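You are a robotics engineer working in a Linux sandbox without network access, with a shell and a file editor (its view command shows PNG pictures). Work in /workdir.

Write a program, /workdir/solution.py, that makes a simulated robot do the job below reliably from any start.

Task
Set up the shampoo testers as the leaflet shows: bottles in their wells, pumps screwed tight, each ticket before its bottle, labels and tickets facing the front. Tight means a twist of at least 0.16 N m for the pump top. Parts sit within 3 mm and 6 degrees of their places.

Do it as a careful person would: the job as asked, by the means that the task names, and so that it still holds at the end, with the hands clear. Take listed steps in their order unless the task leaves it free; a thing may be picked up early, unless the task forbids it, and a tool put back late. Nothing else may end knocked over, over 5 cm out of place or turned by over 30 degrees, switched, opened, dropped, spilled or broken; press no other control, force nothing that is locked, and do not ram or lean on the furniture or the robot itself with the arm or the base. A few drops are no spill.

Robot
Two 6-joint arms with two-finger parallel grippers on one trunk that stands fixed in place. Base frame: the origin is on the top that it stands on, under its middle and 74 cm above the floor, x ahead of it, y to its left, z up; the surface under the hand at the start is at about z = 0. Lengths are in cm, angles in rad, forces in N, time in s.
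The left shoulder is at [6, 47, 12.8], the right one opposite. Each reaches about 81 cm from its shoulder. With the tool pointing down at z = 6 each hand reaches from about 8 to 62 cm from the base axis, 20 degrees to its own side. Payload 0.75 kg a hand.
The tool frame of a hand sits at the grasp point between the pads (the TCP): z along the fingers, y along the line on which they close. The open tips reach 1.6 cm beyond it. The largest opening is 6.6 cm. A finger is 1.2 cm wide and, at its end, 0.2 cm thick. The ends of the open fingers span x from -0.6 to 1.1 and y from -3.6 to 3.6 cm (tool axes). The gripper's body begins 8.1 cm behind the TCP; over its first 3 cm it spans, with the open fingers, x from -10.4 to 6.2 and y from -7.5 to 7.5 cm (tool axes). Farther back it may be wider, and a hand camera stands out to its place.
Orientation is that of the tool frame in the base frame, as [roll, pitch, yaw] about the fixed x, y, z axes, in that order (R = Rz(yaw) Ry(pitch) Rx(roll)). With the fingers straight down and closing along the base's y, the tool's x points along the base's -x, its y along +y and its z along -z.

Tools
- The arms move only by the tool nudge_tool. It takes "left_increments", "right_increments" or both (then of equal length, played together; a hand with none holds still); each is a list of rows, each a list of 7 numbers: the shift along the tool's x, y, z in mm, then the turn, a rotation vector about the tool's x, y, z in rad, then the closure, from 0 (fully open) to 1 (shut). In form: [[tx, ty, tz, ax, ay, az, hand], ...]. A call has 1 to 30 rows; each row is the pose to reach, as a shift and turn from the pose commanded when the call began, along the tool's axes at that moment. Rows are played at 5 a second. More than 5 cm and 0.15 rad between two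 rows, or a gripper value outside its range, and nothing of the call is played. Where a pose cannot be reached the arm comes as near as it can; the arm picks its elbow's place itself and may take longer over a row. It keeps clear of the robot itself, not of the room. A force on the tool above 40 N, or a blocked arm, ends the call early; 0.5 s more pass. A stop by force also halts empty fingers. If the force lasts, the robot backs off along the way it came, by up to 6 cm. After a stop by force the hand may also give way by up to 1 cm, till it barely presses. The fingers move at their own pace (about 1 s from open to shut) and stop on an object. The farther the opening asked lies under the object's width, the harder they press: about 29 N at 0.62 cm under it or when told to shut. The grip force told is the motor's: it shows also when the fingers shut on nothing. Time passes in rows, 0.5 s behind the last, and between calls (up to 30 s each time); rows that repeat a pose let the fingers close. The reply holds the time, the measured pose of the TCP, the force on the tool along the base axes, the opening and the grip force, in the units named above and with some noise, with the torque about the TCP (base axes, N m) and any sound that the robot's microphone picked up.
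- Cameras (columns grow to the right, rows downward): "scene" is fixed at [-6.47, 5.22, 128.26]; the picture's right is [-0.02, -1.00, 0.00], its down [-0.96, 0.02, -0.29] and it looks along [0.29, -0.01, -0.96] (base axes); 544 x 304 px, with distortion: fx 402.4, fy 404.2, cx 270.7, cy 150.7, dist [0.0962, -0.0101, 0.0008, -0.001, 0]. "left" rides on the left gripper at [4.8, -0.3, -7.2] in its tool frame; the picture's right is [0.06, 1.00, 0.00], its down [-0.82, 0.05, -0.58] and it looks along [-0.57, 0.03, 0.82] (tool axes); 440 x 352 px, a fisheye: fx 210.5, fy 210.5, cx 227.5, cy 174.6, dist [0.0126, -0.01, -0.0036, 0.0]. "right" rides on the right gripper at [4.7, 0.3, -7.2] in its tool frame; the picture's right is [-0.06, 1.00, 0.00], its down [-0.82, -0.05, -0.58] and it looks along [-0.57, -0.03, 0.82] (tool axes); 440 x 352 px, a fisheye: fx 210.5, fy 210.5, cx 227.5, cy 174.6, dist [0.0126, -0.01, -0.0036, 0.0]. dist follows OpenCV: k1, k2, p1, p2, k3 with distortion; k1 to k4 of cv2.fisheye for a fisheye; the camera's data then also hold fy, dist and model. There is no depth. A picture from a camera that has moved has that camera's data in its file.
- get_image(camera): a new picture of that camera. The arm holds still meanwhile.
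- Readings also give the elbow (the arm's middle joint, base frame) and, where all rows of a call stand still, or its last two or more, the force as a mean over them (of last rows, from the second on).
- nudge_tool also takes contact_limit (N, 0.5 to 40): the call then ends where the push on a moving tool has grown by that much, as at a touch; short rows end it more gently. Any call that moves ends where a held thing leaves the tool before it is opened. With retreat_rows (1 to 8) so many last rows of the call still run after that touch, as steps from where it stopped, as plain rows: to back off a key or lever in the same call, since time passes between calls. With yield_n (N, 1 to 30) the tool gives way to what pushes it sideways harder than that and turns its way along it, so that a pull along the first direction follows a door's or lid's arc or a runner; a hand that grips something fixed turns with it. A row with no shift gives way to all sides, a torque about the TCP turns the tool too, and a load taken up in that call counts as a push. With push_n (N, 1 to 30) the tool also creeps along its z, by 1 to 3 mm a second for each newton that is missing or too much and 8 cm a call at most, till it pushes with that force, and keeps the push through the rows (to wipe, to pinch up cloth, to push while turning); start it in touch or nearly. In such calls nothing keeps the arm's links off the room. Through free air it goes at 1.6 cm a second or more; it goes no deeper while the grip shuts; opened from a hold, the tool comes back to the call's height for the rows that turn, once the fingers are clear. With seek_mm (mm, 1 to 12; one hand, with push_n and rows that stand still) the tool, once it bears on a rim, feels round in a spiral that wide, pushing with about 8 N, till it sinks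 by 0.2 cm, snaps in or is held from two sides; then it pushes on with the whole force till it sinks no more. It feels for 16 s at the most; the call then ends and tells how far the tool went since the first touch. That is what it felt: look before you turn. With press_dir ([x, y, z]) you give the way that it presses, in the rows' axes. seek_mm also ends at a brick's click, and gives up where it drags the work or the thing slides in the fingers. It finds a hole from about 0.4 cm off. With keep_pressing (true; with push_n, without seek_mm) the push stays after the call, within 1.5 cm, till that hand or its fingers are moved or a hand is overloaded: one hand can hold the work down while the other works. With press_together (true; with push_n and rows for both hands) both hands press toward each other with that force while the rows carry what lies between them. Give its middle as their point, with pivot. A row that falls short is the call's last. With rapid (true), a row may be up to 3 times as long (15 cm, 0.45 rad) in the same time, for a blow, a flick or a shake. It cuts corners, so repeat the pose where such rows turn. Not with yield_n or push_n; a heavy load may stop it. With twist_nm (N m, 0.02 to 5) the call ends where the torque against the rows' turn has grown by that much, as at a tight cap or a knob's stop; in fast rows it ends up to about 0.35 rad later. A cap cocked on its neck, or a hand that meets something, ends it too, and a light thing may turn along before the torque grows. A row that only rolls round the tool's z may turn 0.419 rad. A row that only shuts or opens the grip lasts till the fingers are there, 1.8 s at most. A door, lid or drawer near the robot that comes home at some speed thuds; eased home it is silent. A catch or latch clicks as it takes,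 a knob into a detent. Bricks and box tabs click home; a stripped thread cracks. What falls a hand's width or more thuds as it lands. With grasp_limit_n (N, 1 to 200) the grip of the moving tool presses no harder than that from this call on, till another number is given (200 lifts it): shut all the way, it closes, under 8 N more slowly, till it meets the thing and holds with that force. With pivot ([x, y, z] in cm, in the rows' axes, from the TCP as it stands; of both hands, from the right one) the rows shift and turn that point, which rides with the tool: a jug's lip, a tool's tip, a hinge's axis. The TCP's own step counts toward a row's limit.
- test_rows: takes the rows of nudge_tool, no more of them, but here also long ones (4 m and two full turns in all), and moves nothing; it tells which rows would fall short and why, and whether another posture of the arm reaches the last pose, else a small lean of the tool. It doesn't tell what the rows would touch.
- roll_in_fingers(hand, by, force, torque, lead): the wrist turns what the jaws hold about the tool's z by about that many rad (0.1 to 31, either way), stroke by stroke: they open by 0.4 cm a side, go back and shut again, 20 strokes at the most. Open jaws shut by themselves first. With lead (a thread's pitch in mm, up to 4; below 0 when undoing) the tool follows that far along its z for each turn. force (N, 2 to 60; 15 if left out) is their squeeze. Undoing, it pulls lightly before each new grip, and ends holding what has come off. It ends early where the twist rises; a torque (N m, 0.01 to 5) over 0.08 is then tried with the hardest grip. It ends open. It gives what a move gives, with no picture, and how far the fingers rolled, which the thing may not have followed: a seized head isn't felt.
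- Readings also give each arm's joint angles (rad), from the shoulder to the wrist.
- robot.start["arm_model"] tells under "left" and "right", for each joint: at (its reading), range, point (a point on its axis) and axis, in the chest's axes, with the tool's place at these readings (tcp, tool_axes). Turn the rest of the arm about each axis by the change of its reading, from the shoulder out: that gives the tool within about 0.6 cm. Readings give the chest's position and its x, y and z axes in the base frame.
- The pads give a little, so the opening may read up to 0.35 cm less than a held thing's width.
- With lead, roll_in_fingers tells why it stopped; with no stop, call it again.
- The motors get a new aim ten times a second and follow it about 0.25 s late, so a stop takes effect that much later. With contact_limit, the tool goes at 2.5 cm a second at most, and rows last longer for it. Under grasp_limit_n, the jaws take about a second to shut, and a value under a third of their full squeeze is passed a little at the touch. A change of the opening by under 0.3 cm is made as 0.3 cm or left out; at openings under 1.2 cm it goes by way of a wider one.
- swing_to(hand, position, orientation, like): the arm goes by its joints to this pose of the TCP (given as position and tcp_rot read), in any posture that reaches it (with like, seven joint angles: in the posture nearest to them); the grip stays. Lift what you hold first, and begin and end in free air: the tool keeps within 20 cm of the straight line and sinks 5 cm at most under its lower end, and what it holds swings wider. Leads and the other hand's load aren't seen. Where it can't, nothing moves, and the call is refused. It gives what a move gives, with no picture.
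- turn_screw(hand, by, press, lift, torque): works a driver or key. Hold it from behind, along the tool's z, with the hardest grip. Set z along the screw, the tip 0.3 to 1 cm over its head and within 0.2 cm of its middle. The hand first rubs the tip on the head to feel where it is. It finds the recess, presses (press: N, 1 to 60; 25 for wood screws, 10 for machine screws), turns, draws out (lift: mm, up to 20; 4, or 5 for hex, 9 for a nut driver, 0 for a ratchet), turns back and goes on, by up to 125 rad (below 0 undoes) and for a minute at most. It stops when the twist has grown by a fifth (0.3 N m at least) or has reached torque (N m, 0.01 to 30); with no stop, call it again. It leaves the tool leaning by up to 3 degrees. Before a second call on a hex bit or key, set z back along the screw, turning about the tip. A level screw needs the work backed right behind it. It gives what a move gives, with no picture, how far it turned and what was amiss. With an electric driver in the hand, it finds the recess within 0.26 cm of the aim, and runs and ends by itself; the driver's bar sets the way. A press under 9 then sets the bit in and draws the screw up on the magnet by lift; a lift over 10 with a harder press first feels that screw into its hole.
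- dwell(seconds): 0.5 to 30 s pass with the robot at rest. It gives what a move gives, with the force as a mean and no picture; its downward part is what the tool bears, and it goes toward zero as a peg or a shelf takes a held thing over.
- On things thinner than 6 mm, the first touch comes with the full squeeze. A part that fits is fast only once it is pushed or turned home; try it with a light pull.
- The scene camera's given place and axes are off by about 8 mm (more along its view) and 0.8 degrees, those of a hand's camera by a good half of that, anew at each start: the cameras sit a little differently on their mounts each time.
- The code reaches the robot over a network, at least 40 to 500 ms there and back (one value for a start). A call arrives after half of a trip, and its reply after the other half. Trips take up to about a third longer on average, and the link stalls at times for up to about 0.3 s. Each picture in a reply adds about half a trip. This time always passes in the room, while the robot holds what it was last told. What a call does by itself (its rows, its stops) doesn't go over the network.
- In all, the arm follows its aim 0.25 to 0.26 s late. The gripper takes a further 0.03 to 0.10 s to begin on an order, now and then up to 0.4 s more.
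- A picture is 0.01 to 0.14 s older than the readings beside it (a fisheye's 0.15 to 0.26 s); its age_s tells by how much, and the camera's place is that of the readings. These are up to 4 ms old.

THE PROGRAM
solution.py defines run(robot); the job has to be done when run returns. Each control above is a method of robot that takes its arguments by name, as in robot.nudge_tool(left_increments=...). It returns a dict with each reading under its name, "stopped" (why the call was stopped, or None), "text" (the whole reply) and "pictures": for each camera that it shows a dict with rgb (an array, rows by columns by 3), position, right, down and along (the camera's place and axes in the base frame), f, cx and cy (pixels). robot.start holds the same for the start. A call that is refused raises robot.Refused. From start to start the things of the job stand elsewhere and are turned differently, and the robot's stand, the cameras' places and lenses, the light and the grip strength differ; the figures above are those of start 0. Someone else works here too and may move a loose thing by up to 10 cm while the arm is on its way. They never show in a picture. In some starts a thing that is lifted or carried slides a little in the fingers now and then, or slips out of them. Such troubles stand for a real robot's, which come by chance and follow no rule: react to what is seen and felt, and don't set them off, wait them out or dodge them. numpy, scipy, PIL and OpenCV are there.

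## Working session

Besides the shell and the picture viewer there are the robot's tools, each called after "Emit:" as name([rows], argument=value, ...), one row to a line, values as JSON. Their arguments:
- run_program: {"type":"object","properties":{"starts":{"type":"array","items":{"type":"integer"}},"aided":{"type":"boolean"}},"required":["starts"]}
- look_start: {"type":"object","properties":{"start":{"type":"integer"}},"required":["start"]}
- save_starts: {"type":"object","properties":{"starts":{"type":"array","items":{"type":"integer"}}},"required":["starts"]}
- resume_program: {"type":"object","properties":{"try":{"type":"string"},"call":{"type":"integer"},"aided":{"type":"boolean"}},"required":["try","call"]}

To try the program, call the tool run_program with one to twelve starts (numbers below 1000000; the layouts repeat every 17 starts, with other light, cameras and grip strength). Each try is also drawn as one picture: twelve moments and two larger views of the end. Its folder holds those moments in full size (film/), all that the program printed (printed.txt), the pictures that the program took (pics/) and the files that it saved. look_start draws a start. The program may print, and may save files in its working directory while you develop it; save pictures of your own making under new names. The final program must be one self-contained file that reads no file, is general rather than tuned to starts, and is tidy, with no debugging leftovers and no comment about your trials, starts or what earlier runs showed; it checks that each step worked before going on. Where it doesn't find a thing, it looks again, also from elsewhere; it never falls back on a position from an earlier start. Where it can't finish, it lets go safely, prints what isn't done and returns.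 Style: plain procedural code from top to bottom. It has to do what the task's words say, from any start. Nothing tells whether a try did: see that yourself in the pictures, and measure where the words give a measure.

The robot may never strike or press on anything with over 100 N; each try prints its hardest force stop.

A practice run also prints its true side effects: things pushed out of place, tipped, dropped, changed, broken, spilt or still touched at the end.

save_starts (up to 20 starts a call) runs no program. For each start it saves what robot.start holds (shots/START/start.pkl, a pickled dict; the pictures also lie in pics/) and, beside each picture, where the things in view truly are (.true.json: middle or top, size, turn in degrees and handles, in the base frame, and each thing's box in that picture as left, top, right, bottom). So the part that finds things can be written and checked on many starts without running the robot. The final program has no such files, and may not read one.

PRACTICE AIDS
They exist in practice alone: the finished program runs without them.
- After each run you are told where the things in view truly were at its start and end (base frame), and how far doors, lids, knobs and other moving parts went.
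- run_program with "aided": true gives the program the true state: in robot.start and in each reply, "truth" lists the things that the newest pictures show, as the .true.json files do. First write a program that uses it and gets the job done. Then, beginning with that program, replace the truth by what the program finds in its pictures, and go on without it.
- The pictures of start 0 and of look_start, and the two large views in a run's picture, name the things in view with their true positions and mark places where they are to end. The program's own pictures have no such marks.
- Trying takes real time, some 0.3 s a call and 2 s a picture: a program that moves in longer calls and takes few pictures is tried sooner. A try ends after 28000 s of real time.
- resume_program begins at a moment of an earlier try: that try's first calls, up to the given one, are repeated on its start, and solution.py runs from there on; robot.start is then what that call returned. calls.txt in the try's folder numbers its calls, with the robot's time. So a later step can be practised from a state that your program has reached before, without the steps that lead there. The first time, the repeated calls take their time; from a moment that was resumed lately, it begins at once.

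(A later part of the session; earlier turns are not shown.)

```bash
cd /workdir; ls; ls runs | tail -30; wc -l src/*.py *.py
```

```text
__pycache__
dbg.py
dev.py
exp.py
exp2.py
lib.py
montage.py
pics
runs
shots
show.py
showlog.py
solution.py
src
start0
t1.py
t10.py
t2.py
t3.py
t4.py
t5.py
t6.py
t7.py
t8.py
t9.py
tmp
truth.py
vis0.py
009_start13
010_start13
011_start13
012_start13
013_start0
014_start0
015_start0
016_start0
017_start0
018_start0
019_start0
020_start0
021_start0
022_start17
022_start18
022_start19
022_start20
022_start21
022_start22
022_start23
022_start24
022_start25
023_start26
023_start27
023_start28
023_start29
023_start30
023_start31
023_start32
023_start33
   90 src/a_geo.py
  133 src/b_shapes.py
   82 src/c_arm.py
  156 src/d_belief.py
  236 src/e_match.py
  154 src/f_room.py
  124 src/g_move.py
  170 src/h_plan.py
   18 src/i_look.py
   19 dbg.py
   73 dev.py
   61 exp.py
   41 exp2.py
    2 lib.py
   14 montage.py
   14 show.py
   10 showlog.py
   19 solution.py
   12 t1.py
   35 t10.py
   61 t2.py
   16 t3.py
   29 t4.py
   15 t5.py
   46 t6.py
   24 t7.py
   19 t8.py
   17 t9.py
   20 truth.py
  167 vis0.py
 1877 total
```

```bash
cd /workdir; cat src/a_geo.py src/b_shapes.py src/c_arm.py
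```

```text
import cv2
import numpy as np
from scipy.spatial.transform import Rotation

inv = np.linalg.inv
norm = np.linalg.norm
rad = np.radians


# ---------------------------------------------------------------- poses

def rx(a):
    c, s = np.cos(a), np.sin(a)
    return np.array([[1, 0, 0], [0, c, -s], [0, s, c]])


def ry(a):
    c, s = np.cos(a), np.sin(a)
    return np.array([[c, 0, s], [0, 1, 0], [-s, 0, c]])


def rz(a):
    c, s = np.cos(a), np.sin(a)
    return np.array([[c, -s, 0], [s, c, 0], [0, 0, 1]])


def pose(R=np.eye(3), p=(0, 0, 0)):
    T = np.eye(4)
    T[:3, :3], T[:3, 3] = R, p
    return T


def shift(x=0, y=0, z=0):
    return pose(p=(x, y, z))


def flat_pose(x, y, yaw, z=0):
    return pose(rz(yaw), (x, y, z))


def apply(T, points):
    return np.asarray(points, float) @ T[:3, :3].T + T[:3, 3]


def turn(vector):
    return cv2.Rodrigues(np.asarray(vector, float))[0]


def turn_of(R):
    return Rotation.from_matrix(R[:3, :3]).as_rotvec()


def yaw_of(T):
    return np.arctan2(T[1, 0], T[0, 0])


def wrap(a):
    return (a + np.pi) % (2 * np.pi) - np.pi


def unit(v):
    return v / (norm(v, axis=-1, keepdims=True) + 1e-12)


def step_pose(v):
    """The pose for six numbers: a shift and a rotation vector."""
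    return pose(turn(v[3:]), v[:3])


def pose_step(T):
    return np.r_[T[:3, 3], turn_of(T)]


def adjoint(T):
    """Turns a small step in the frame T into one in the base frame."""
    A = np.zeros((6, 6))
    A[:3, :3] = A[3:, 3:] = T[:3, :3]
    A[:3, 3:] = np.cross(T[:3, 3], T[:3, :3].T).T
    return A


def between(A, B, s):
    return pose(A[:3, :3] @ turn(s * turn_of(A[:3, :3].T @ B[:3, :3])),
                A[:3, 3] + s * (B[:3, 3] - A[:3, 3]))


def apart(A, B):
    """Distance and angle between two poses."""
    cos = (np.trace(A[:3, :3].T @ B[:3, :3]) - 1) / 2
    return norm(A[:3, 3] - B[:3, 3]), np.arccos(np.clip(cos, -1, 1))


# ---------------------------------------------------------------- shapes (cm)
# A shape is a set of convex solids and of outlines marked on their faces. Each edge carries
# the change of colour that is met on crossing it inwards. The front of a thing is its -y.

LIGHTER = np.ones(3) / 3
DARKER = -LIGHTER
WHITER = LIGHTER + [1, 0, -1]
HUES = {'fig': np.array([.4, -1, .6]), 'olive': np.array([-.2, 1, -.8]),
        'almond': np.array([.8, 0, -.8])}

STAND_TOP, WELL_PITCH, WELL_Y, SLOT_Y = 3.4, 9.5, 1.75, -4.65
WELL_FLOOR, SLOT_FLOOR = 0.8, 1.7
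BOTTLE_TOP, TICKET_TOP, COLLAR_RADIUS, TUBE_TIP = 10.5, 5.2, 1.55, -8.2
REST_PITCH, REST_FLOOR = 7.5, 0.5


def ring(hx, hy, r, z, x=0, y=0, n=6):
    """Corners of a level rectangle of these half sizes, rounded with the radius r."""
    angle = (np.arange(4)[:, None] + (np.arange(n) + .5) / n).ravel() * np.pi / 2
    sx, sy = np.repeat([1, -1, -1, 1], n), np.repeat([1, 1, -1, -1], n)
    return np.c_[x + sx * (hx - r) + r * np.cos(angle), y + sy * (hy - r) + r * np.sin(angle),
                 np.full(4 * n, z)]


def circle(r, z, x=0, y=0):
    return ring(r, r, r, z, x, y)


def rectangle(hx, hy, z, x=0, y=0):
    return ring(hx, hy, 0, z, x, y, 1)


def edge_samples(a, b, face1, face2, inward, contrast, marked, spacing):
    length = norm(b - a, axis=1)
    count = np.maximum(1, np.round(length / spacing)).astype(int)
    i = np.repeat(np.arange(len(a)), count)
    along = (np.arange(len(i)) - (np.cumsum(count) - count)[i] + .5) / count[i]
    return dict(point=a[i] + (b - a)[i] * along[:, None], tangent=unit(b - a)[i],
                face1=face1[i], face2=face2[i], inward=inward[i], length=(length / count)[i],
                contrast=np.tile(contrast, (len(i), 1)), marked=np.full(len(i), marked))


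def solid(rings, contrast, T=np.eye(4), spacing=0.3):
    """A convex solid through a stack of rings."""
    def rows(*arrays):
        return np.concatenate([a.reshape(-1, 3) for a in arrays])

    V = apply(T, np.array(rings))
    W = np.roll(V, -1, 1)
    sides = unit(np.cross(W[1:] - V[:-1], V[1:] - W[:-1]))
    cap = np.tile(T[:3, 2], (1, V.shape[1], 1))
    faces = np.concatenate([-cap, sides, cap])
    face1, face2 = rows(faces[:-1], np.roll(sides, 1, 1)), rows(faces[1:], sides)
    normals = rows(sides, -T[:3, 2], T[:3, 2])
    corners = rows(np.array(rings))
    low, high = corners.min(0), corners.max(0)
    rounding = (high[:2].sum() - corners[:, :2].sum(1).max()) / (2 - np.sqrt(2))
    return dict(edges=edge_samples(rows(V, V[:-1]), rows(W, V[1:]), face1, face2,
                                   -unit(face1 + face2), contrast, False, spacing),
                planes=np.c_[normals, (rows(V) @ normals.T).max(0)],
                box=(T @ shift(*(low + high) / 2), (high - low) / 2, rounding))


def block(hx, hy, bottom, top, contrast, x=0, y=0, spacing=0.4):
    return solid([rectangle(hx, hy, z, x, y) for z in (bottom, top)], contrast, spacing=spacing)


def marking(outline, contrast, T=np.eye(4), spacing=0.3):
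    """An outline on a face, such as the rim of a hole or of a label."""
    V = apply(T, outline)
    W = np.roll(V, -1, 0)
    face = np.tile(T[:3, 2], (len(V), 1))
    return dict(edges=edge_samples(V, W, face, face, unit(np.cross(face, W - V)), contrast,
                                   True, spacing))


def shape(parts):
    out = {key: np.concatenate([p['edges'][key] for p in parts]) for key in parts[0]['edges']}
    out['solids'] = [p['planes'] for p in parts if 'planes' in p]
    out['boxes'] = [p['box'] for p in parts if 'box' in p]
    out['middle'] = (out['point'].min(0) + out['point'].max(0)) / 2
    out['radius'] = norm(out['point'] - out['middle'], axis=1).max()
    return out


def front_face(y):
    return pose(rx(np.pi / 2), (0, y, 0))


LEAFLET_FACE = pose(rx(rad(62)), (0, -9.65, 0))


def make_shapes():
    places = (-1, 0, 1)
    shapes = {
        'stand': shape(
            [block(14.5, 6.2, 0, STAND_TOP, DARKER)]
            + [marking(rectangle(2.36, 2.36, STAND_TOP, k * WELL_PITCH, WELL_Y), DARKER)
               for k in places]
            + [marking(rectangle(3.16, .24, STAND_TOP, k * WELL_PITCH, SLOT_Y), DARKER)
               for k in places]),
        'rest': shape([block(12, 1.97, 0, 2.2, HUES['almond'])]),
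        'holder': shape(
            [block(4, 11.4, 0, .4, WHITER), block(2.2, 11.4, 9.4, 9.8, WHITER)]
            + [block(2.2, .2, .4, 9.4, WHITER, y=y) for y in (-11.2, 11.2)]
            + [marking(circle(.6, 9.8, y=k * 7.55), DARKER) for k in places]),
        'leaflet': shape([solid([rectangle(21, 15, z, y=15) for z in (-.2, 0)], WHITER,
                                LEAFLET_FACE, spacing=1)])}
    pump = [solid([circle(.12, TUBE_TIP), circle(.2, -8.05), circle(.2, -2)], WHITER),
            solid([circle(.2, -2.1), circle(.46, -1.5), circle(.46, .05)], WHITER),
            solid([circle(COLLAR_RADIUS, 0), circle(COLLAR_RADIUS, 1.75), circle(1.43, 1.87)],
                  WHITER),
            solid([circle(1.15, 2.27), circle(1.15, 3.1), circle(.95, 3.3)], WHITER),
            solid([ring(.3, .28, .15, z, n=3) for z in (1, 2.95)], WHITER,
                  pose(rx(np.pi / 2), (0, 0, 2.9)))]
    shapes['pump'], shapes['pump axis'] = shape(pump), shape(pump[:-1])
    for name, hue in HUES.items():
        bottle = [solid([ring(2.05, 2.05, .87, 0), ring(2.16, 2.16, .97, .15),
                         ring(2.16, 2.16, .97, 8.55), ring(2.08, 2.08, 1.05, 8.71),
                         ring(1.2, 1.2, 1.15, 9.65)], hue),
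                  solid([circle(1.09, 9.4), circle(1.09, BOTTLE_TOP)], hue),
                  marking(circle(.75, BOTTLE_TOP), DARKER),
                  marking(rectangle(1.41, 2.75, 0, y=5.65), -hue, front_face(-2.17))]
        ticket = [block(3, .15, 0, TICKET_TOP, hue, spacing=.2),
                  marking(rectangle(2.35, 1.03, 0, y=3.48), -hue, front_face(-.16))]
        shapes[name + ' bottle'], shapes[name + ' body'] = shape(bottle), shape(bottle[:-1])
        shapes[name + ' ticket'], shapes[name + ' card'] = shape(ticket), shape(ticket[:-1])
    return shapes


SHAPES = make_shapes()


# ---------------------------------------------------------------- the arms' geometry
# Joints: waist, shoulder, elbow, forearm roll, wrist pitch, wrist roll. The left arm mirrors
# the right one. Only postures with the elbow up and a positive wrist pitch are used.

MIRROR = {'left': -1, 'right': 1}
OTHER = {'left': 'right', 'right': 'left'}
SHOULDER = {'left': np.array([6, 47, 12.8]), 'right': np.array([6, -47, 12.8])}
UPPER_ARM, FOREARM, WRIST_TO_TCP, ELBOW_KINK = 30.594, 30.0, 19.98, 0.1974
JOINT_LOW = np.array([-1.0, -1.6, 0.38, -2.75, 0.22, -2.8])
JOINT_HIGH = np.array([2.2, 1.15, 2.95, 2.75, 2.1, 2.8])
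FULL_OPENING = 6.6
DOWN = ry(np.pi)

# A finger from tip to root: z, half width along x, thickness along y.
FINGER = np.array([[1.6, .55, .25], [-1, 1.35, 1.3], [-4.3, 2.7, 2.45], [-5.6, 2.7, 2.6],
                   [-8, 2, 2.6]])
# Spheres (x, y, z, radius) that fill a finger, and the rest of the hand.
FINGER_SPHERES = np.array([[s * x, y, z, r] for s in (-1, 1) for x, y, z, r in [
    (.4, .12, 1.45, .17), (.48, .25, .85, .28), (.55, .42, .15, .42), (.68, .62, -.8, .62),
    (.95, .85, -2, .85), (1.3, 1.15, -3.5, 1.12), (1.5, 1.35, -5.2, 1.28), (.9, 1.4, -7, 1.3)]])
HAND_SPHERES = np.array(
    [[x, y, -9.1, 1.5] for x in (-.8, .8) for y in np.linspace(-6.3, 6.3, 7)]
    + [[5.2, 0, -7.7, 1.3], [3.3, 0, -8.7, .8], [-1, 0, -11.5, 3.5], [-6, 0, -12.5, 2],
       [-10.4, 0, -11.7, 3.3], [0, 0, -15.5, 4.8], [0, 0, -20, 5.2]])


def links(side, q):
    """The tool's pose, the joints' axes and a point on each axis."""
    m = MIRROR[side]
    waist = rz(m * q[0])
    elbow = SHOULDER[side] + UPPER_ARM * waist @ ry(q[1] + ELBOW_KINK)[:, 2]
    forearm = waist @ ry(q[1] + q[2])
    wrist = elbow + FOREARM * forearm[:, 2]
    rolled = forearm @ rz(m * q[3])
    R = rolled @ ry(q[4]) @ rz(m * q[5])
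    axes = np.array([[0, 0, m], waist[:, 1], waist[:, 1], m * forearm[:, 2], rolled[:, 1],
                     m * R[:, 2]])
    points = np.array([SHOULDER[side], SHOULDER[side], elbow, wrist, wrist, wrist])
    return pose(R, wrist + WRIST_TO_TCP * R[:, 2]), axes, points


def forward(side, q):
    return links(side, q)[0]


def inverse(side, T):
    """The joint angles for a pose of the tool; not-a-number where it is out of reach."""
    m = MIRROR[side]
    wrist = T[:3, 3] - WRIST_TO_TCP * T[:3, 2] - SHOULDER[side]
    cos = (wrist @ wrist - UPPER_ARM ** 2 - FOREARM ** 2) / (2 * UPPER_ARM * FOREARM)
    if abs(cos) > 1:
        return np.full(6, np.nan)
    bend, waist = np.arccos(cos), np.arctan2(wrist[1], wrist[0])
    lean = (np.arctan2(np.hypot(wrist[0], wrist[1]), wrist[2])
            - np.arctan2(FOREARM * np.sin(bend), UPPER_ARM + FOREARM * cos))
    M = (rz(waist) @ ry(lean + bend)).T @ T[:3, :3]
    return np.array([m * waist, lean - ELBOW_KINK, bend + ELBOW_KINK,
                     m * np.arctan2(M[1, 2], M[0, 2]), np.arccos(np.clip(M[2, 2], -1, 1)),
                     m * np.arctan2(M[2, 1], -M[2, 0])])


def joint_room(q):
    """How far the nearest joint is from the end of its range; below 0 if out of reach."""
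    return -1 if np.isnan(q[0]) else np.minimum(q - JOINT_LOW, JOINT_HIGH - q).min()


def hand_spheres(T, opening):
    """Spheres that fill the fingers and the rest of the hand, in this order."""
    finger = FINGER_SPHERES + [0, opening / 2, 0, 0]
    hand = np.concatenate([finger, finger * [1, -1, 1, 1], HAND_SPHERES])
    hand[:, :3] = apply(T, hand[:, :3])
    return hand


def arm_spheres(side, q, opening):
    T, _, points = links(side, q)
    along = np.arange(5)[:, None] / 5
    arm = np.concatenate([points[k] + along * (points[k + 1] - points[k]) for k in (2, 1)])
    radii = [6.5, 5, 3.5, 3.5, 4, 7, 4, 4, 4, 4.5]
    return np.concatenate([hand_spheres(T, opening), np.column_stack([arm, radii])])
```

```bash
cd /workdir; cat src/d_belief.py src/e_match.py
```

```text
# ---------------------------------------------------------------- what the robot believes
# Hands, cameras and things form a tree of poses, kept up to date by one Kalman filter. It also
# learns how far the joints' readings and the cameras' mounts are off.

nodes = {}
belief = {}
FIXED = 1e-4


def spread(shift_cm, turn_deg):
    """A covariance from standard deviations, given as one value or one for each axis."""
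    return np.diag(np.r_[np.ones(3) * shift_cm, np.ones(3) * rad(turn_deg)] ** 2)


def loose_on_top(name_or_pose, shift_cm, turn_deg):
    """The covariance, in its own frame, of a thing that may slide and turn on a level top."""
    T = place(name_or_pose) if isinstance(name_or_pose, str) else name_or_pose
    A = adjoint(pose(T[:3, :3].T))
    return A @ spread((shift_cm, shift_cm, FIXED), (FIXED, FIXED, turn_deg)) @ A.T


def add_node(name, T, covariance, parent=None, kind=None):
    if name not in nodes:
        first = len(belief['P'])
        belief['P'] = np.pad(belief['P'], (0, 6))
        nodes[name] = dict(slot=slice(first, first + 6))
    node, P = nodes[name], belief['P']
    node.update(T=T, parent=parent, kind=kind)
    P[node['slot']], P[:, node['slot']] = 0, 0
    P[node['slot'], node['slot']] = covariance


def forget(name):
    if name in nodes:
        nodes[name]['kind'] = None


def things():
    return [name for name, node in nodes.items() if node['kind']]


def true_joints(side):
    node = nodes[side + ' arm']
    return node['read'] + node['offsets']


def place(name):
    """The pose in the base frame."""
    if name is None:
        return np.eye(4)
    node = nodes[name]
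    if 'offsets' in node:
        return forward(node['side'], true_joints(node['side']))
    return place(node['parent']) @ node['T']


def relative(name, to):
    return inv(place(to)) @ place(name)


def sensitivity(name):
    """How the pose in the base frame follows each number of the filter."""
    if name is None:
        return np.zeros((6, len(belief['P'])))
    node = nodes[name]
    S = sensitivity(node['parent'])
    if 'offsets' in node:
        _, axes, points = links(node['side'], true_joints(node['side']))
        S[:, node['slot']] = np.c_[np.cross(points, axes), axes].T
    else:
        S[:, node['slot']] = adjoint(place(name))
    return S


def relative_sensitivity(name, to):
    return inv(adjoint(place(name))) @ (sensitivity(name) - sensitivity(to))


def uncertainty(name, to=None):
    B = relative_sensitivity(name, to)
    return B @ belief['P'] @ B.T + 1e-12 * np.eye(6)


def loosen(name, covariance):
    slot = nodes[name]['slot']
    belief['P'][slot, slot] += covariance


def attach(name, parent, covariance):
    """From now on the thing moves with this parent."""
    node, F = nodes[name], np.eye(len(belief['P']))
    F[node['slot']] = relative_sensitivity(name, parent)
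    node.update(T=relative(name, parent), parent=parent)
    belief['P'] = F @ belief['P'] @ F.T
    loosen(name, covariance)


def accept(name, to, T, covariance):
    """Takes in a better pose T of one node in the frame of another, with its covariance."""
    B, before = relative_sensitivity(name, to), uncertainty(name, to)
    gain = belief['P'] @ B.T @ inv(before)
    for _ in range(3):
        change = gain @ pose_step(inv(relative(name, to)) @ T)
        for node in nodes.values():
            if 'offsets' in node:
                node['offsets'] = node['offsets'] + change[node['slot']]
            else:
                node['T'] = node['T'] @ step_pose(change[node['slot']])
    P = belief['P'] - gain @ (before - covariance) @ gain.T
    belief['P'] = (P + P.T) / 2


HAND_PLAY = spread(0.05, 0.12)


def reading(reply, side):
    R = Rotation.from_euler('xyz', reply[side + '_tcp_rot']).as_matrix()
    return pose(R, reply[side + '_position'])


def take_readings(reply):
    """Notes where the hands are now; a hand's own small play is new after a longer move."""
    for side in MIRROR:
        arm, hand, P = nodes[side + ' arm'], nodes[side], belief['P']
        before = place(side)
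        joints = inverse(side, reading(reply, side))
        if np.isnan(joints[0]):
            joints = np.delete(reply[side + '_joint angles'], 2)
        arm.update(read=joints, opening=reply[side + '_opening'])
        distance, angle = apart(before, place(side))
        keep = 0.95 * np.exp(-distance / 8 - angle / 0.4)
        hand['T'] = step_pose(keep * pose_step(hand['T']))
        P[hand['slot']] *= keep
        P[:, hand['slot']] *= keep
        loosen(side, (1 - keep ** 2) * HAND_PLAY)


def camera_pose(picture):
    axes = np.array([picture['right'], picture['down'], picture['along']]).T
    return pose(Rotation.from_matrix(axes).as_matrix(), picture['position'])


def begin_belief(start):
    nodes.clear()
    belief.update(P=np.zeros((0, 0)), clutter=[], random=np.random.default_rng(0))
    add_node('scene camera', camera_pose(start['pictures']['scene']), spread((.8, .8, 1.5), .8))
    for side in MIRROR:
        add_node(side + ' arm', None, np.diag(rad([.8, .5, .6, 2.2, 1.8, 2.6]) ** 2))
        nodes[side + ' arm'].update(side=side, offsets=np.zeros(6),
                                    read=np.delete(start[side + '_joint angles'], 2))
        add_node(side, np.eye(4), HAND_PLAY, side + ' arm')
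        mount = inv(reading(start, side)) @ camera_pose(start['pictures'][side])
        add_node(side + ' camera', mount, spread((.3, .3, .7), .4), side)
    take_readings(start)


# ---------------------------------------------------------------- matching shapes to pictures

def project(view, X):
    """Pixels of points that are given in the camera's frame."""
    x, y, z, k = X[..., 0], X[..., 1], X[..., 2], view['dist']
    if view['model'] == 'fisheye':
        r = np.hypot(x, y) + 1e-9
        t = np.arctan2(r, z)
        s = np.minimum(t, 1.5) ** 2
        scale = t * (1 + s * (k[0] + s * (k[1] + s * (k[2] + s * k[3])))) / r
        u, v = x * scale, y * scale
    else:
        a, b = x / np.maximum(z, 1e-3), y / np.maximum(z, 1e-3)
        s = np.minimum(a * a + b * b, 2)
        scale = 1 + s * (k[0] + s * (k[1] + s * k[4]))
        u = a * scale + 2 * k[2] * a * b + k[3] * (s + 2 * a * a)
        v = b * scale + k[2] * (s + 2 * b * b) + 2 * k[3] * a * b
    uv = np.stack([view['cx'] + view['f'] * u, view['cy'] + view['fy'] * v], -1)
    return np.clip(uv, -2000, 2000).astype(np.float32)


def pixels(view, points):
    return project(view, apply(inv(view['pose']), points))


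def sample(image, uv, how=cv2.INTER_LINEAR):
    if uv.ndim == 2:
        return sample(image, uv[None], how)[0]
    return cv2.remap(image, uv.astype(np.float32), None, how)


def free_pixels(view, camera):
    """Marks the pixels that show neither the lens's rim nor the robot."""
    mask = np.ones(view['rgb'].shape[:2], np.uint8)
    if view['model'] == 'fisheye':
        rows, columns = np.indices(mask.shape)
        mask[np.hypot(columns - view['cx'], rows - view['cy']) > 1.08 * view['f']] = 0
    for side in MIRROR:
        opening = nodes[side + ' arm']['opening']
        if side == camera:
            z = np.linspace(FINGER[0, 0], FINGER[-1, 0], 25)
            width, depth = (np.interp(-z, -FINGER[:, 0], FINGER[:, k]) for k in (1, 2))
            for sign in (-1, 1):
                corners = np.array([np.c_[s * width, sign * (opening / 2 + t * depth), z]
                                    for s in (-1, 1) for t in (0, 1)])
                uv = pixels(view, apply(place(side), corners)).astype(np.int32)
                for k in range(len(z) - 1):
                    cv2.fillConvexPoly(mask, cv2.convexHull(uv[:, k:k + 2].reshape(-1, 2)), 0)
        else:
            for sphere in arm_spheres(side, true_joints(side), opening):
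                X = apply(inv(view['pose']), sphere[:3])
                if X[2] > 3:
                    size = 1.15 * view['f'] * sphere[3] / norm(X)
                    cv2.circle(mask, tuple(project(view, X).astype(int)), int(size + 1), 0, -1)
    return cv2.erode(mask, np.ones((7, 7), np.uint8), borderValue=0)


def make_view(picture, camera):
    """A picture made ready for matching: the top's colour is scaled to (1, 1, 1)."""
    view = dict(picture, camera=camera, pose=place(camera + ' camera'))
    view['mask'] = free_pixels(view, camera)
    image = picture['rgb'].astype(np.float32)
    seen = image[view['mask'] > 0]
    bright = seen[seen.mean(1) >= np.median(seen.mean(1))] + 1
    cast = np.median(bright / bright.mean(1, keepdims=True), 0)
    view['image'] = cv2.GaussianBlur(image / cast / np.median(bright.mean(1)), (0, 0), 0.7)
    soft = cv2.GaussianBlur(view['image'], (0, 0), 1.3)
    weight = (view['mask'] / 8 / (soft.mean(2) + .25))[..., None].astype(np.float32)
    view['slopes'] = [cv2.Sobel(soft, -1, *axis) * weight for axis in ((1, 0), (0, 1))]
    if camera in MIRROR:
        view['read'] = nodes[camera + ' arm']['read']
    return view


def blocked(eye, points, kind, T):
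    """Which lines of sight from the eye to the points pass through this thing."""
    form, back = SHAPES[kind], inv(T)
    eye, points = apply(back, eye), apply(back, points)
    rays = unit(points - eye)
    near = np.flatnonzero(norm(np.cross(form['middle'] - eye, rays), axis=1) < form['radius'])
    hit = np.zeros(len(points), bool)
    for planes in form['solids'] if len(near) else []:
        a = planes[:, :3] @ eye - planes[:, 3] + .02
        b = points[near] @ planes[:, :3].T - planes[:, 3] + .02
        t = a / np.where(a == b, 1e-9, a - b)
        enters = np.where((a > 0) & (b <= 0), t, 0).max(1)
        leaves = np.where((a <= 0) & (b > 0), t, 1).min(1)
        hit[near] |= (enters < leaves) & ~((a > 0) & (b > 0)).any(1)
    return hit


def visible_edges(view, kind, T, others):
    """The samples of the thing's outline and markings that this view should show."""
    form, eye = SHAPES[kind], view['pose'][:3, 3]
    sight = unit(apply(inv(T), eye) - form['point'])
    facing1, facing2 = (sight * form['face1']).sum(1), (sight * form['face2']).sum(1)
    i = np.flatnonzero(np.where(form['marked'], facing1 > .2, facing1 * facing2 < 0))
    if len(i):
        i = i[sample(view['mask'], pixels(view, apply(T, form['point'][i])), cv2.INTER_NEAREST) > 0]
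    outline = ~form['marked'][i, None]
    beside = form['point'][i] - outline * (.03 * form['inward'][i] + 40 * sight[i])
    i = i[~blocked(eye, apply(T, beside), kind, T)]
    for other in others:
        i = i[~blocked(eye, apply(T, form['point'][i]), *other)]
    return i


def edge_geometry(view, kind, T, i):
    """Pixels, inward normals, weights and Jacobians (for a step in the thing's frame)."""
    form, A = SHAPES[kind], inv(view['pose']) @ T
    points = form['point'][i]
    uv = project(view, apply(A, points))
    G = np.stack([project(view, apply(A, points + d)) - uv for d in np.eye(3) / 50], -1) * 50
    tangent = np.einsum('nij,nj->ni', G, form['tangent'][i])
    weight = np.minimum(norm(tangent, axis=1) * form['length'][i], 4) / 4
    normal = unit(tangent)[:, ::-1] * [-1, 1]
    normal *= np.sign(np.einsum('ni,nij,nj->n', normal, G, form['inward'][i]))[:, None]
    pull = np.einsum('ni,nij->nj', normal, G)
    return uv, normal, weight, np.c_[pull, np.cross(points, pull)]


def find_edges(view, uv, normal, contrast, reach):
    """Offsets along the normals to the likeliest edges, and how clear those are (0 to 1)."""
    step = 0.5
    offsets = np.arange(-reach - 1, reach + 1.01, step)
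    line = uv[:, None] + normal[:, None] * offsets[:, None]
    sideways = (normal[:, ::-1] * [-1, 1])[:, None]
    profile = sum(sample(view['image'], line + k * sideways) for k in (-1.5, 0, 1.5)) / 3
    value = np.einsum('nsc,nc->ns', profile, contrast)
    slope = (value[:, 2:] - value[:, :-2]) / (2 * step)
    peak = ((slope[:, 1:-1] >= slope[:, :-2]) & (slope[:, 1:-1] > slope[:, 2:])
            & (sample(view['mask'], line[:, 2:-2], cv2.INTER_NEAREST) > 0))
    strength = peak * np.maximum(slope[:, 1:-1], 0) / (profile.mean(2)[:, 2:-2] + .25)
    offsets = offsets[2:-2]
    j = (strength / (strength + .06) * np.exp(-.8 * (offsets / reach) ** 2)).argmax(1)
    k = np.arange(len(j))
    a, b, c = slope[k, j], slope[k, j + 1], slope[k, j + 2]
    fraction = np.clip(.5 * (a - c) / np.minimum(a - 2 * b + c, -1e-9), -.5, .5)
    return offsets[j] + step * fraction, strength[k, j] ** 2 / (strength[k, j] ** 2 + .02 ** 2)


def edge_scores(views, kind, T, others, steps):
    """How well the edges fit for each of these steps away from the pose T."""
    form, total = SHAPES[kind], np.zeros(len(steps))
    turns = Rotation.from_rotvec(steps[:, 3:]).as_matrix()
    for view in views:
        i = visible_edges(view, kind, T, others)
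        i = i[::1 + len(i) // 160]
        if len(i):
            _, normal, weight, _ = edge_geometry(view, kind, T, i)
            moved = form['point'][i] @ turns.transpose(0, 2, 1) + steps[:, None, :3]
            uv = project(view, apply(inv(view['pose']) @ T, moved))
            response = sum(np.einsum('snc,nc->sn', sample(view['slopes'][k], uv),
                                     form['contrast'][i] * normal[:, k, None]) for k in (0, 1))
            total += response / (abs(response) + .04) @ weight
    return total


def search_widely(views, kind, T, covariance, others, tries):
    """The best of many poses drawn from the uncertainty, narrowed down round by round."""
    random = np.random.default_rng(0)
    values, vectors = np.linalg.eigh(covariance)
    root = vectors * np.sqrt(np.maximum(values, 0))
    best = np.zeros((1, 6))
    for scale in (1.2, .6, .35, .2, .1):
        draws = np.repeat(best, tries // len(best), 0)
        draws = np.r_[best, draws + scale * random.normal(size=draws.shape)]
        scores = edge_scores(views, kind, T, others, draws @ root.T)
        scores -= .004 * abs(scores).max() * (draws ** 2).sum(1)
        best = draws[np.argsort(-scores)[:6]]
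        tries = max(tries // 2, 180)
    return root @ best[0]


MATCH_FLOOR = spread(0.03, 0.15)


def match(views, kind, T, covariance, others=()):
    """Fits a thing's pose to the views, given a guess and its covariance.

    Returns the pose, its covariance, the share of the edges that were found and their amount."""
    covariance = covariance + 1e-10 * np.eye(6)
    form, doubt, shown = SHAPES[kind], 0, []
    for view in views:
        i = visible_edges(view, kind, T, others)
        if len(i) >= 8:
            J = edge_geometry(view, kind, T, i)[3]
            doubt = max(doubt, np.sqrt(np.einsum('ni,ij,nj->n', J, covariance, J).mean()))
            shown.append(view)
    nothing = dict(T=T, covariance=covariance, quality=0, amount=0)
    if not shown:
        return nothing
    change = np.zeros(6)
    if doubt > 1.5:
        tries = int(np.clip(200 * doubt, 400, 2400))
        change = search_widely(shown, kind, T, covariance, others, tries)
    for reach in (5, 4, 3, 2, 2) if doubt > 1.5 else (4, 3, 2, 2):
        found = []
        for view in shown:
            guess = T @ step_pose(change)
            i = visible_edges(view, kind, guess, others)
            if len(i):
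                uv, normal, weight, J = edge_geometry(view, kind, guess, i)
                found.append((J, weight) + find_edges(view, uv, normal, form['contrast'][i], reach))
        if not found:
            return nothing
        J, weight, offset, clear = (np.concatenate(column) for column in zip(*found))
        target = offset + J @ change
        for _ in range(4):
            w = weight * clear / (1 + ((target - J @ change) / (reach / 4)) ** 2)
            H = J.T @ (J * w[:, None])
            damp = np.eye(6) - H @ inv(H + inv(MATCH_FLOOR))
            after = inv(inv(covariance) + damp @ H)
            change = after @ damp @ (J.T @ (w * target))
    quality = (weight * clear) @ (abs(target - J @ change) < 1) / weight.sum()
    return dict(T=T @ step_pose(change), covariance=(after + after.T) / 2, quality=quality,
                amount=weight.sum())


def surroundings(but=()):
    return [(nodes[name]['kind'], place(name)) for name in things() if name not in but]


def track(view, name, least=0.5):
    """Matches a known thing in a new view and learns from it if it is there. Returns the fit."""
    camera = view['camera'] + ' camera'
    view['pose'] = place(camera)
    fit = match([view], nodes[name]['kind'], place(name), uncertainty(name, camera),
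                surroundings([name]))
    fit['good'] = fit['quality'] >= least and fit['amount'] >= 12
    if fit['good']:
        accept(name, camera, inv(view['pose']) @ fit['T'], fit['covariance'])
        view['pose'] = place(camera)
    return fit
```

```bash
cd /workdir; cat src/f_room.py src/g_move.py
```

```text
# ---------------------------------------------------------------- free room and paths
# A path is a list of joint vectors. Obstacles are boxes with rounded upright edges.

POLE = (shift(0, 0, 60), np.array([4.5, 4.5, 60]), 4.5)
PARKED = {side: pose(DOWN, (20, -45 * MIRROR[side], 27)) for side in MIRROR}


def room_of(boxes):
    frames, half, rounding = (np.array(column) for column in zip(*boxes))
    half[:, :2] -= rounding[:, None]
    return dict(back=inv(frames)[:, :3], half=half, rounding=rounding)


def obstacles(side, but=()):
    """All that this arm could meet, but for the named things and what it holds itself."""
    boxes = [POLE] + belief['clutter']
    for name in things():
        if name not in but and nodes[name]['parent'] != side:
            T = place(name)
            boxes += [(T @ local, half, r) for local, half, r in SHAPES[nodes[name]['kind']]['boxes']]
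    other = OTHER[side]
    arm = arm_spheres(other, inverse(other, PARKED[other]), FULL_OPENING)
    return dict(room_of(boxes), arm=arm[-14:])


def gaps(spheres, room):
    """The distance of each sphere from the nearest box."""
    local = room['back'][:, :, :3] @ spheres[:, :3].T + room['back'][:, :, 3:]
    x, y, z = (abs(local) - room['half'][:, :, None]).transpose(1, 0, 2)
    across = (np.hypot(np.maximum(x, 0), np.maximum(y, 0)) + np.minimum(np.maximum(x, y), 0)
              - room['rounding'][:, None])
    distance = (np.hypot(np.maximum(across, 0), np.maximum(z, 0))
                + np.minimum(np.maximum(across, z), 0))
    return distance.min(0) - spheres[:, 3]


def filling(kind):
    """Spheres that fill a thing."""
    if 'pump' in kind:
        return np.array([[0, 0, z, .2] for z in np.linspace(TUBE_TIP + .2, -2, 8)]
                        + [[0, 0, -1, .46], [0, 0, .9, 1.55], [0, 0, 2.4, 1.15], [0, -2.6, 2.9, .35]])
    if 'bottle' in kind:
        return np.array([[x, y, z, 1] for x in (-1.16, 1.16) for y in (-1.16, 1.16)
                         for z in (1, 2.7, 4.4, 6, 7.6)] + [[0, 0, 9.4, 1.1]])
    return np.array([[x, 0, z, .15] for x in np.linspace(-2.85, 2.85, 7)
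                     for z in np.linspace(.15, 5.05, 6)])


def load_of(side):
    return next((name for name in things() if nodes[name]['parent'] == side), None)


def load_spheres(side):
    """The held thing's spheres in the tool's frame, or None."""
    name = load_of(side)
    if name:
        spheres = filling(nodes[name]['kind'])
        return np.c_[apply(nodes[name]['T'], spheres[:, :3]), spheres[:, 3]]


def clearance(side, q, opening, room, load=None):
    """The least gap round the arm. Fingertips and load may come close to the top."""
    if joint_room(q) < 0:
        return -9
    spheres = arm_spheres(side, q, opening)
    tips = 2 * len(FINGER_SPHERES)
    spheres[tips:, 3] += 0.4
    low = spheres[:, 2] - spheres[:, 3]
    least = min(5 * low[:tips].min(), low[tips:].min(),
                (norm(spheres[tips:, None, :3] - room['arm'][:, :3], axis=2)
                 - spheres[tips:, 3:] - room['arm'][:, 3]).min() - 4)
    if load is not None:
        load = np.c_[apply(forward(side, q), load[:, :3]), load[:, 3]]
        least = min(least, (load[:, 2] - load[:, 3]).min() + 1)
        spheres = np.r_[spheres, load]
    return min(gaps(spheres, room).min(), least)


def path_is_clear(side, path, opening, room, load, margin):
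    """The margin is eased at an end of the path that lies nearer than that to something."""
    if min(joint_room(q) for q in path) < 0:
        return False
    ends = [clearance(side, path[k], opening, room, load) for k in (0, -1)]
    lowest = min(forward(side, path[k])[2, 3] for k in (0, -1)) - .5
    for k in np.random.default_rng(0).permutation(len(path)):
        need = min(margin, ends[0] - .15 + .12 * k, ends[1] - .15 + .12 * (len(path) - 1 - k))
        if (clearance(side, path[k], opening, room, load) < need
                or forward(side, path[k])[2, 3] < min(lowest, 15)):
            return False
    return True


def joint_line(a, b):
    return list(np.linspace(a, b, 2 + int(abs((b - a) * [1, 1, .8, .5, .5, .3]).max() / .03)))


def straight(side, A, B):
    distance, angle = apart(A, B)
    return [inverse(side, between(A, B, s))
            for s in np.linspace(0, 1, 2 + int(max(distance / 1.2, angle / .08)))]


def is_smooth(path):
    path = np.array(path)
    return not np.isnan(path).any() and abs(np.diff(path, axis=0)).max() < .5


def level_carry(side, A, B, long_way):
    """A path on which the tool turns about the vertical alone, so that a load stays upright."""
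    angle = yaw_of(B @ inv(A))
    angle -= long_way * 2 * np.pi * np.sign(angle)
    end = pose(rz(angle) @ A[:3, :3], B[:3, 3])
    count = 2 + int(max(norm(B[:3, 3] - A[:3, 3]) / 1.5, abs(angle) / .08))
    return [inverse(side, pose(between(end, B, s)[:3, :3] @ end[:3, :3].T @ rz(s * angle) @ A[:3, :3],
                               A[:3, 3] + s * (B[:3, 3] - A[:3, 3])))
            for s in np.linspace(0, 1, count)]


def ways_out(side, q):
    """Paths that lead away from a posture: up, up and towards the shoulder, or back and up."""
    T = forward(side, q)
    inward = unit((SHOULDER[side] - T[:3, 3]) * [1, 1, 0])
    paths = [[q]]
    for back, height in ((0, 4), (0, 9), (7, 0), (7, 7), (0, 15), (0, 21)):
        if back and T[2, 2] < -.97:
            continue
        corner = T @ shift(z=-back)
        for lean in (0, .3, .7, 1.2):
            path = straight(side, T, corner)[:-1] if back else []
            path += straight(side, corner, shift(*height * (lean * inward + [0, 0, 1])) @ corner)
            if is_smooth(path) and min(joint_room(p) for p in path) >= 0:
                paths.append(path)
                break
    return paths


def find_path(side, a, b, opening, room, load=None, upright=False, margin=1.5):
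    """A clear path between two postures, or None."""
    def crossings(p, q):
        if upright:
            return [level_carry(side, forward(side, p), forward(side, q), way) for way in (0, 1)]
        high = np.r_[(p[0] + q[0]) / 2, -.1, 1.45, 0, 1.5, (p[5] + q[5]) / 2]
        return [joint_line(p, q), joint_line(p, high) + joint_line(high, q)[1:]]

    pairs = [(up, down[::-1]) for up in ways_out(side, a)
             for down in ways_out(side, b)]
    for up, down in sorted(pairs, key=lambda pair: len(pair[0]) + len(pair[1])):
        for across in crossings(up[-1], down[0]):
            path = up[:-1] + across + down[1:]
            if is_smooth(path) and path_is_clear(side, path, opening, room, load, margin):
                return path
    return None


# ---------------------------------------------------------------- moving the arms
# The joints are soft: each command is set off by the expected sag and friction, and by a bias
# that is learnt from where the arm comes to rest.

SAG = np.array([0, 3.2, 2.5, 20, 14, 0]) / 1000
FRICTION = np.array([3.5, 11, 8, 2, 2.3, 5.5]) / 1000
hands = {}


def begin_hands(start):
    for side in MIRROR:
        hands[side] = dict(command=reading(start, side), closure=0, way=np.zeros(6),
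                           bias=np.zeros(6), in_step=False)
    belief['reply'] = start


def sag(side, q):
    T, axes, points = links(side, q)
    weights = [((points[1] + points[2]) / 2, .8, 2), (.55 * points[2] + .45 * points[3], .75, 4),
               (points[3] + 7 * T[:3, 2], .75, 6)]
    return SAG * sum(mass * .098 * (np.cross(centre - points, [0, 0, -1]) * axes).sum(1)
                     * (np.arange(6) < joints) for centre, mass, joints in weights)


def command_for(side, q):
    hand = hands[side]
    return forward(side, q - nodes[side + ' arm']['offsets'] - sag(side, q)
                   + FRICTION * hand['way'] + hand['bias'])


def note(reply):
    take_readings(reply)
    belief['reply'] = reply
    return reply


def send(robot, side, commands, **options):
    """Plays these commanded poses, one row each."""
    hand = hands[side]
    for first in range(0, len(commands), 30):
        steps = [pose_step(inv(hand['command']) @ T) for T in commands[first:first + 30]]
        rows = [[*(10 * step[:3]).tolist(), *step[3:].tolist(), hand['closure']] for step in steps]
        reply = note(robot.nudge_tool(**{side + '_increments': rows}, **options))
        hand['command'] = commands[first:first + 30][-1]
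        if reply['stopped']:
            hand.update(command=reading(reply, side), way=np.zeros(6))
            break
    return reply


def timed(side, path, speed):
    """Spreads a path over rows, starting and ending gently. The speed is in cm a row."""
    poses = [forward(side, q) for q in path]
    lengths = [max(distance, 32 * angle, 20 * abs(b - a).max(), 1e-6) for a, b, (distance, angle)
               in zip(path, path[1:], map(apart, poses, poses[1:]))]
    along = np.r_[0, np.cumsum(lengths)]
    count = int(np.ceil(along[-1] / speed)) + (2 if along[-1] > speed / 2 else 0)
    pace = np.minimum(np.minimum(np.arange(count) + 1, count - np.arange(count)), 3) if count > 4 \
        else np.ones(count)
    marks = np.cumsum(pace) / pace.sum() * along[-1]
    return np.array([np.interp(marks, along, column) for column in np.array(path).T]).T


def play(robot, side, path, speed=3, **options):
    hand, commands, last = hands[side], [], path[0]
    for q in timed(side, path, speed):
        hand['way'] = np.where(abs(q - last) > 3e-4, np.sign(q - last), hand['way'])
        commands.append(command_for(side, q))
        last = q
    while True:
        distance, angle = apart(hand['command'], commands[0])
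        if distance < 4.5 and angle < .14:
            break
        commands.insert(0, between(hand['command'], commands[0], .5))
    return send(robot, side, commands + commands[-1:], **options)


def joints_for(side, T):
    return inverse(side, T @ inv(nodes[side]['T']))


def settle(robot, side, T, tolerance=.12, tries=4):
    """Corrects the pose of a hand in free air. Returns how far off it is left."""
    for attempt in range(tries + 1):
        goal, now = joints_for(side, T), true_joints(side)
        distance, angle = apart(place(side), T)
        error = max(distance, 8 * angle)
        if error < tolerance or attempt == tries or np.isnan(goal[0]):
            return error
        play(robot, side, [now, goal], 1.5)
        hands[side]['bias'] += .5 * np.clip(goal - true_joints(side), -.02, .02)


def get_in_step(robot, side):
    """Makes the commanded pose known again; the hand stays where it is."""
    hand = hands[side]
    hand.update(way=np.zeros(6), bias=np.zeros(6), in_step=True)
    T = hand['command'] = command_for(side, true_joints(side))
    note(robot.swing_to(hand=side, position=T[:3, 3].tolist(),
                        orientation=Rotation.from_matrix(T[:3, :3]).as_euler('xyz').tolist(),
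                        like=np.insert(inverse(side, T), 2, 0).tolist()))


def set_opening(robot, side, opening, **options):
    hands[side]['closure'] = float(np.clip(1 - opening / FULL_OPENING, 0, 1))
    return send(robot, side, [hands[side]['command']] * 2, **options)


def slide(robot, side, T, speed=1.5, **options):
    """Moves the hand in a straight line."""
    goal = T @ inv(nodes[side]['T'])
    return play(robot, side, straight(side, forward(side, true_joints(side)), goal), speed, **options)


def travel(robot, side, T, upright=False, but=(), speed=3):
    """Moves the hand to a pose on a clear path. Tells whether it got there."""
    goal = joints_for(side, T)
    if joint_room(goal) < 0:
        return False
    path = find_path(side, true_joints(side), goal, nodes[side + ' arm']['opening'],
                     obstacles(side, but), load_spheres(side), upright)
    return path is not None and not play(robot, side, path, speed)['stopped']
```

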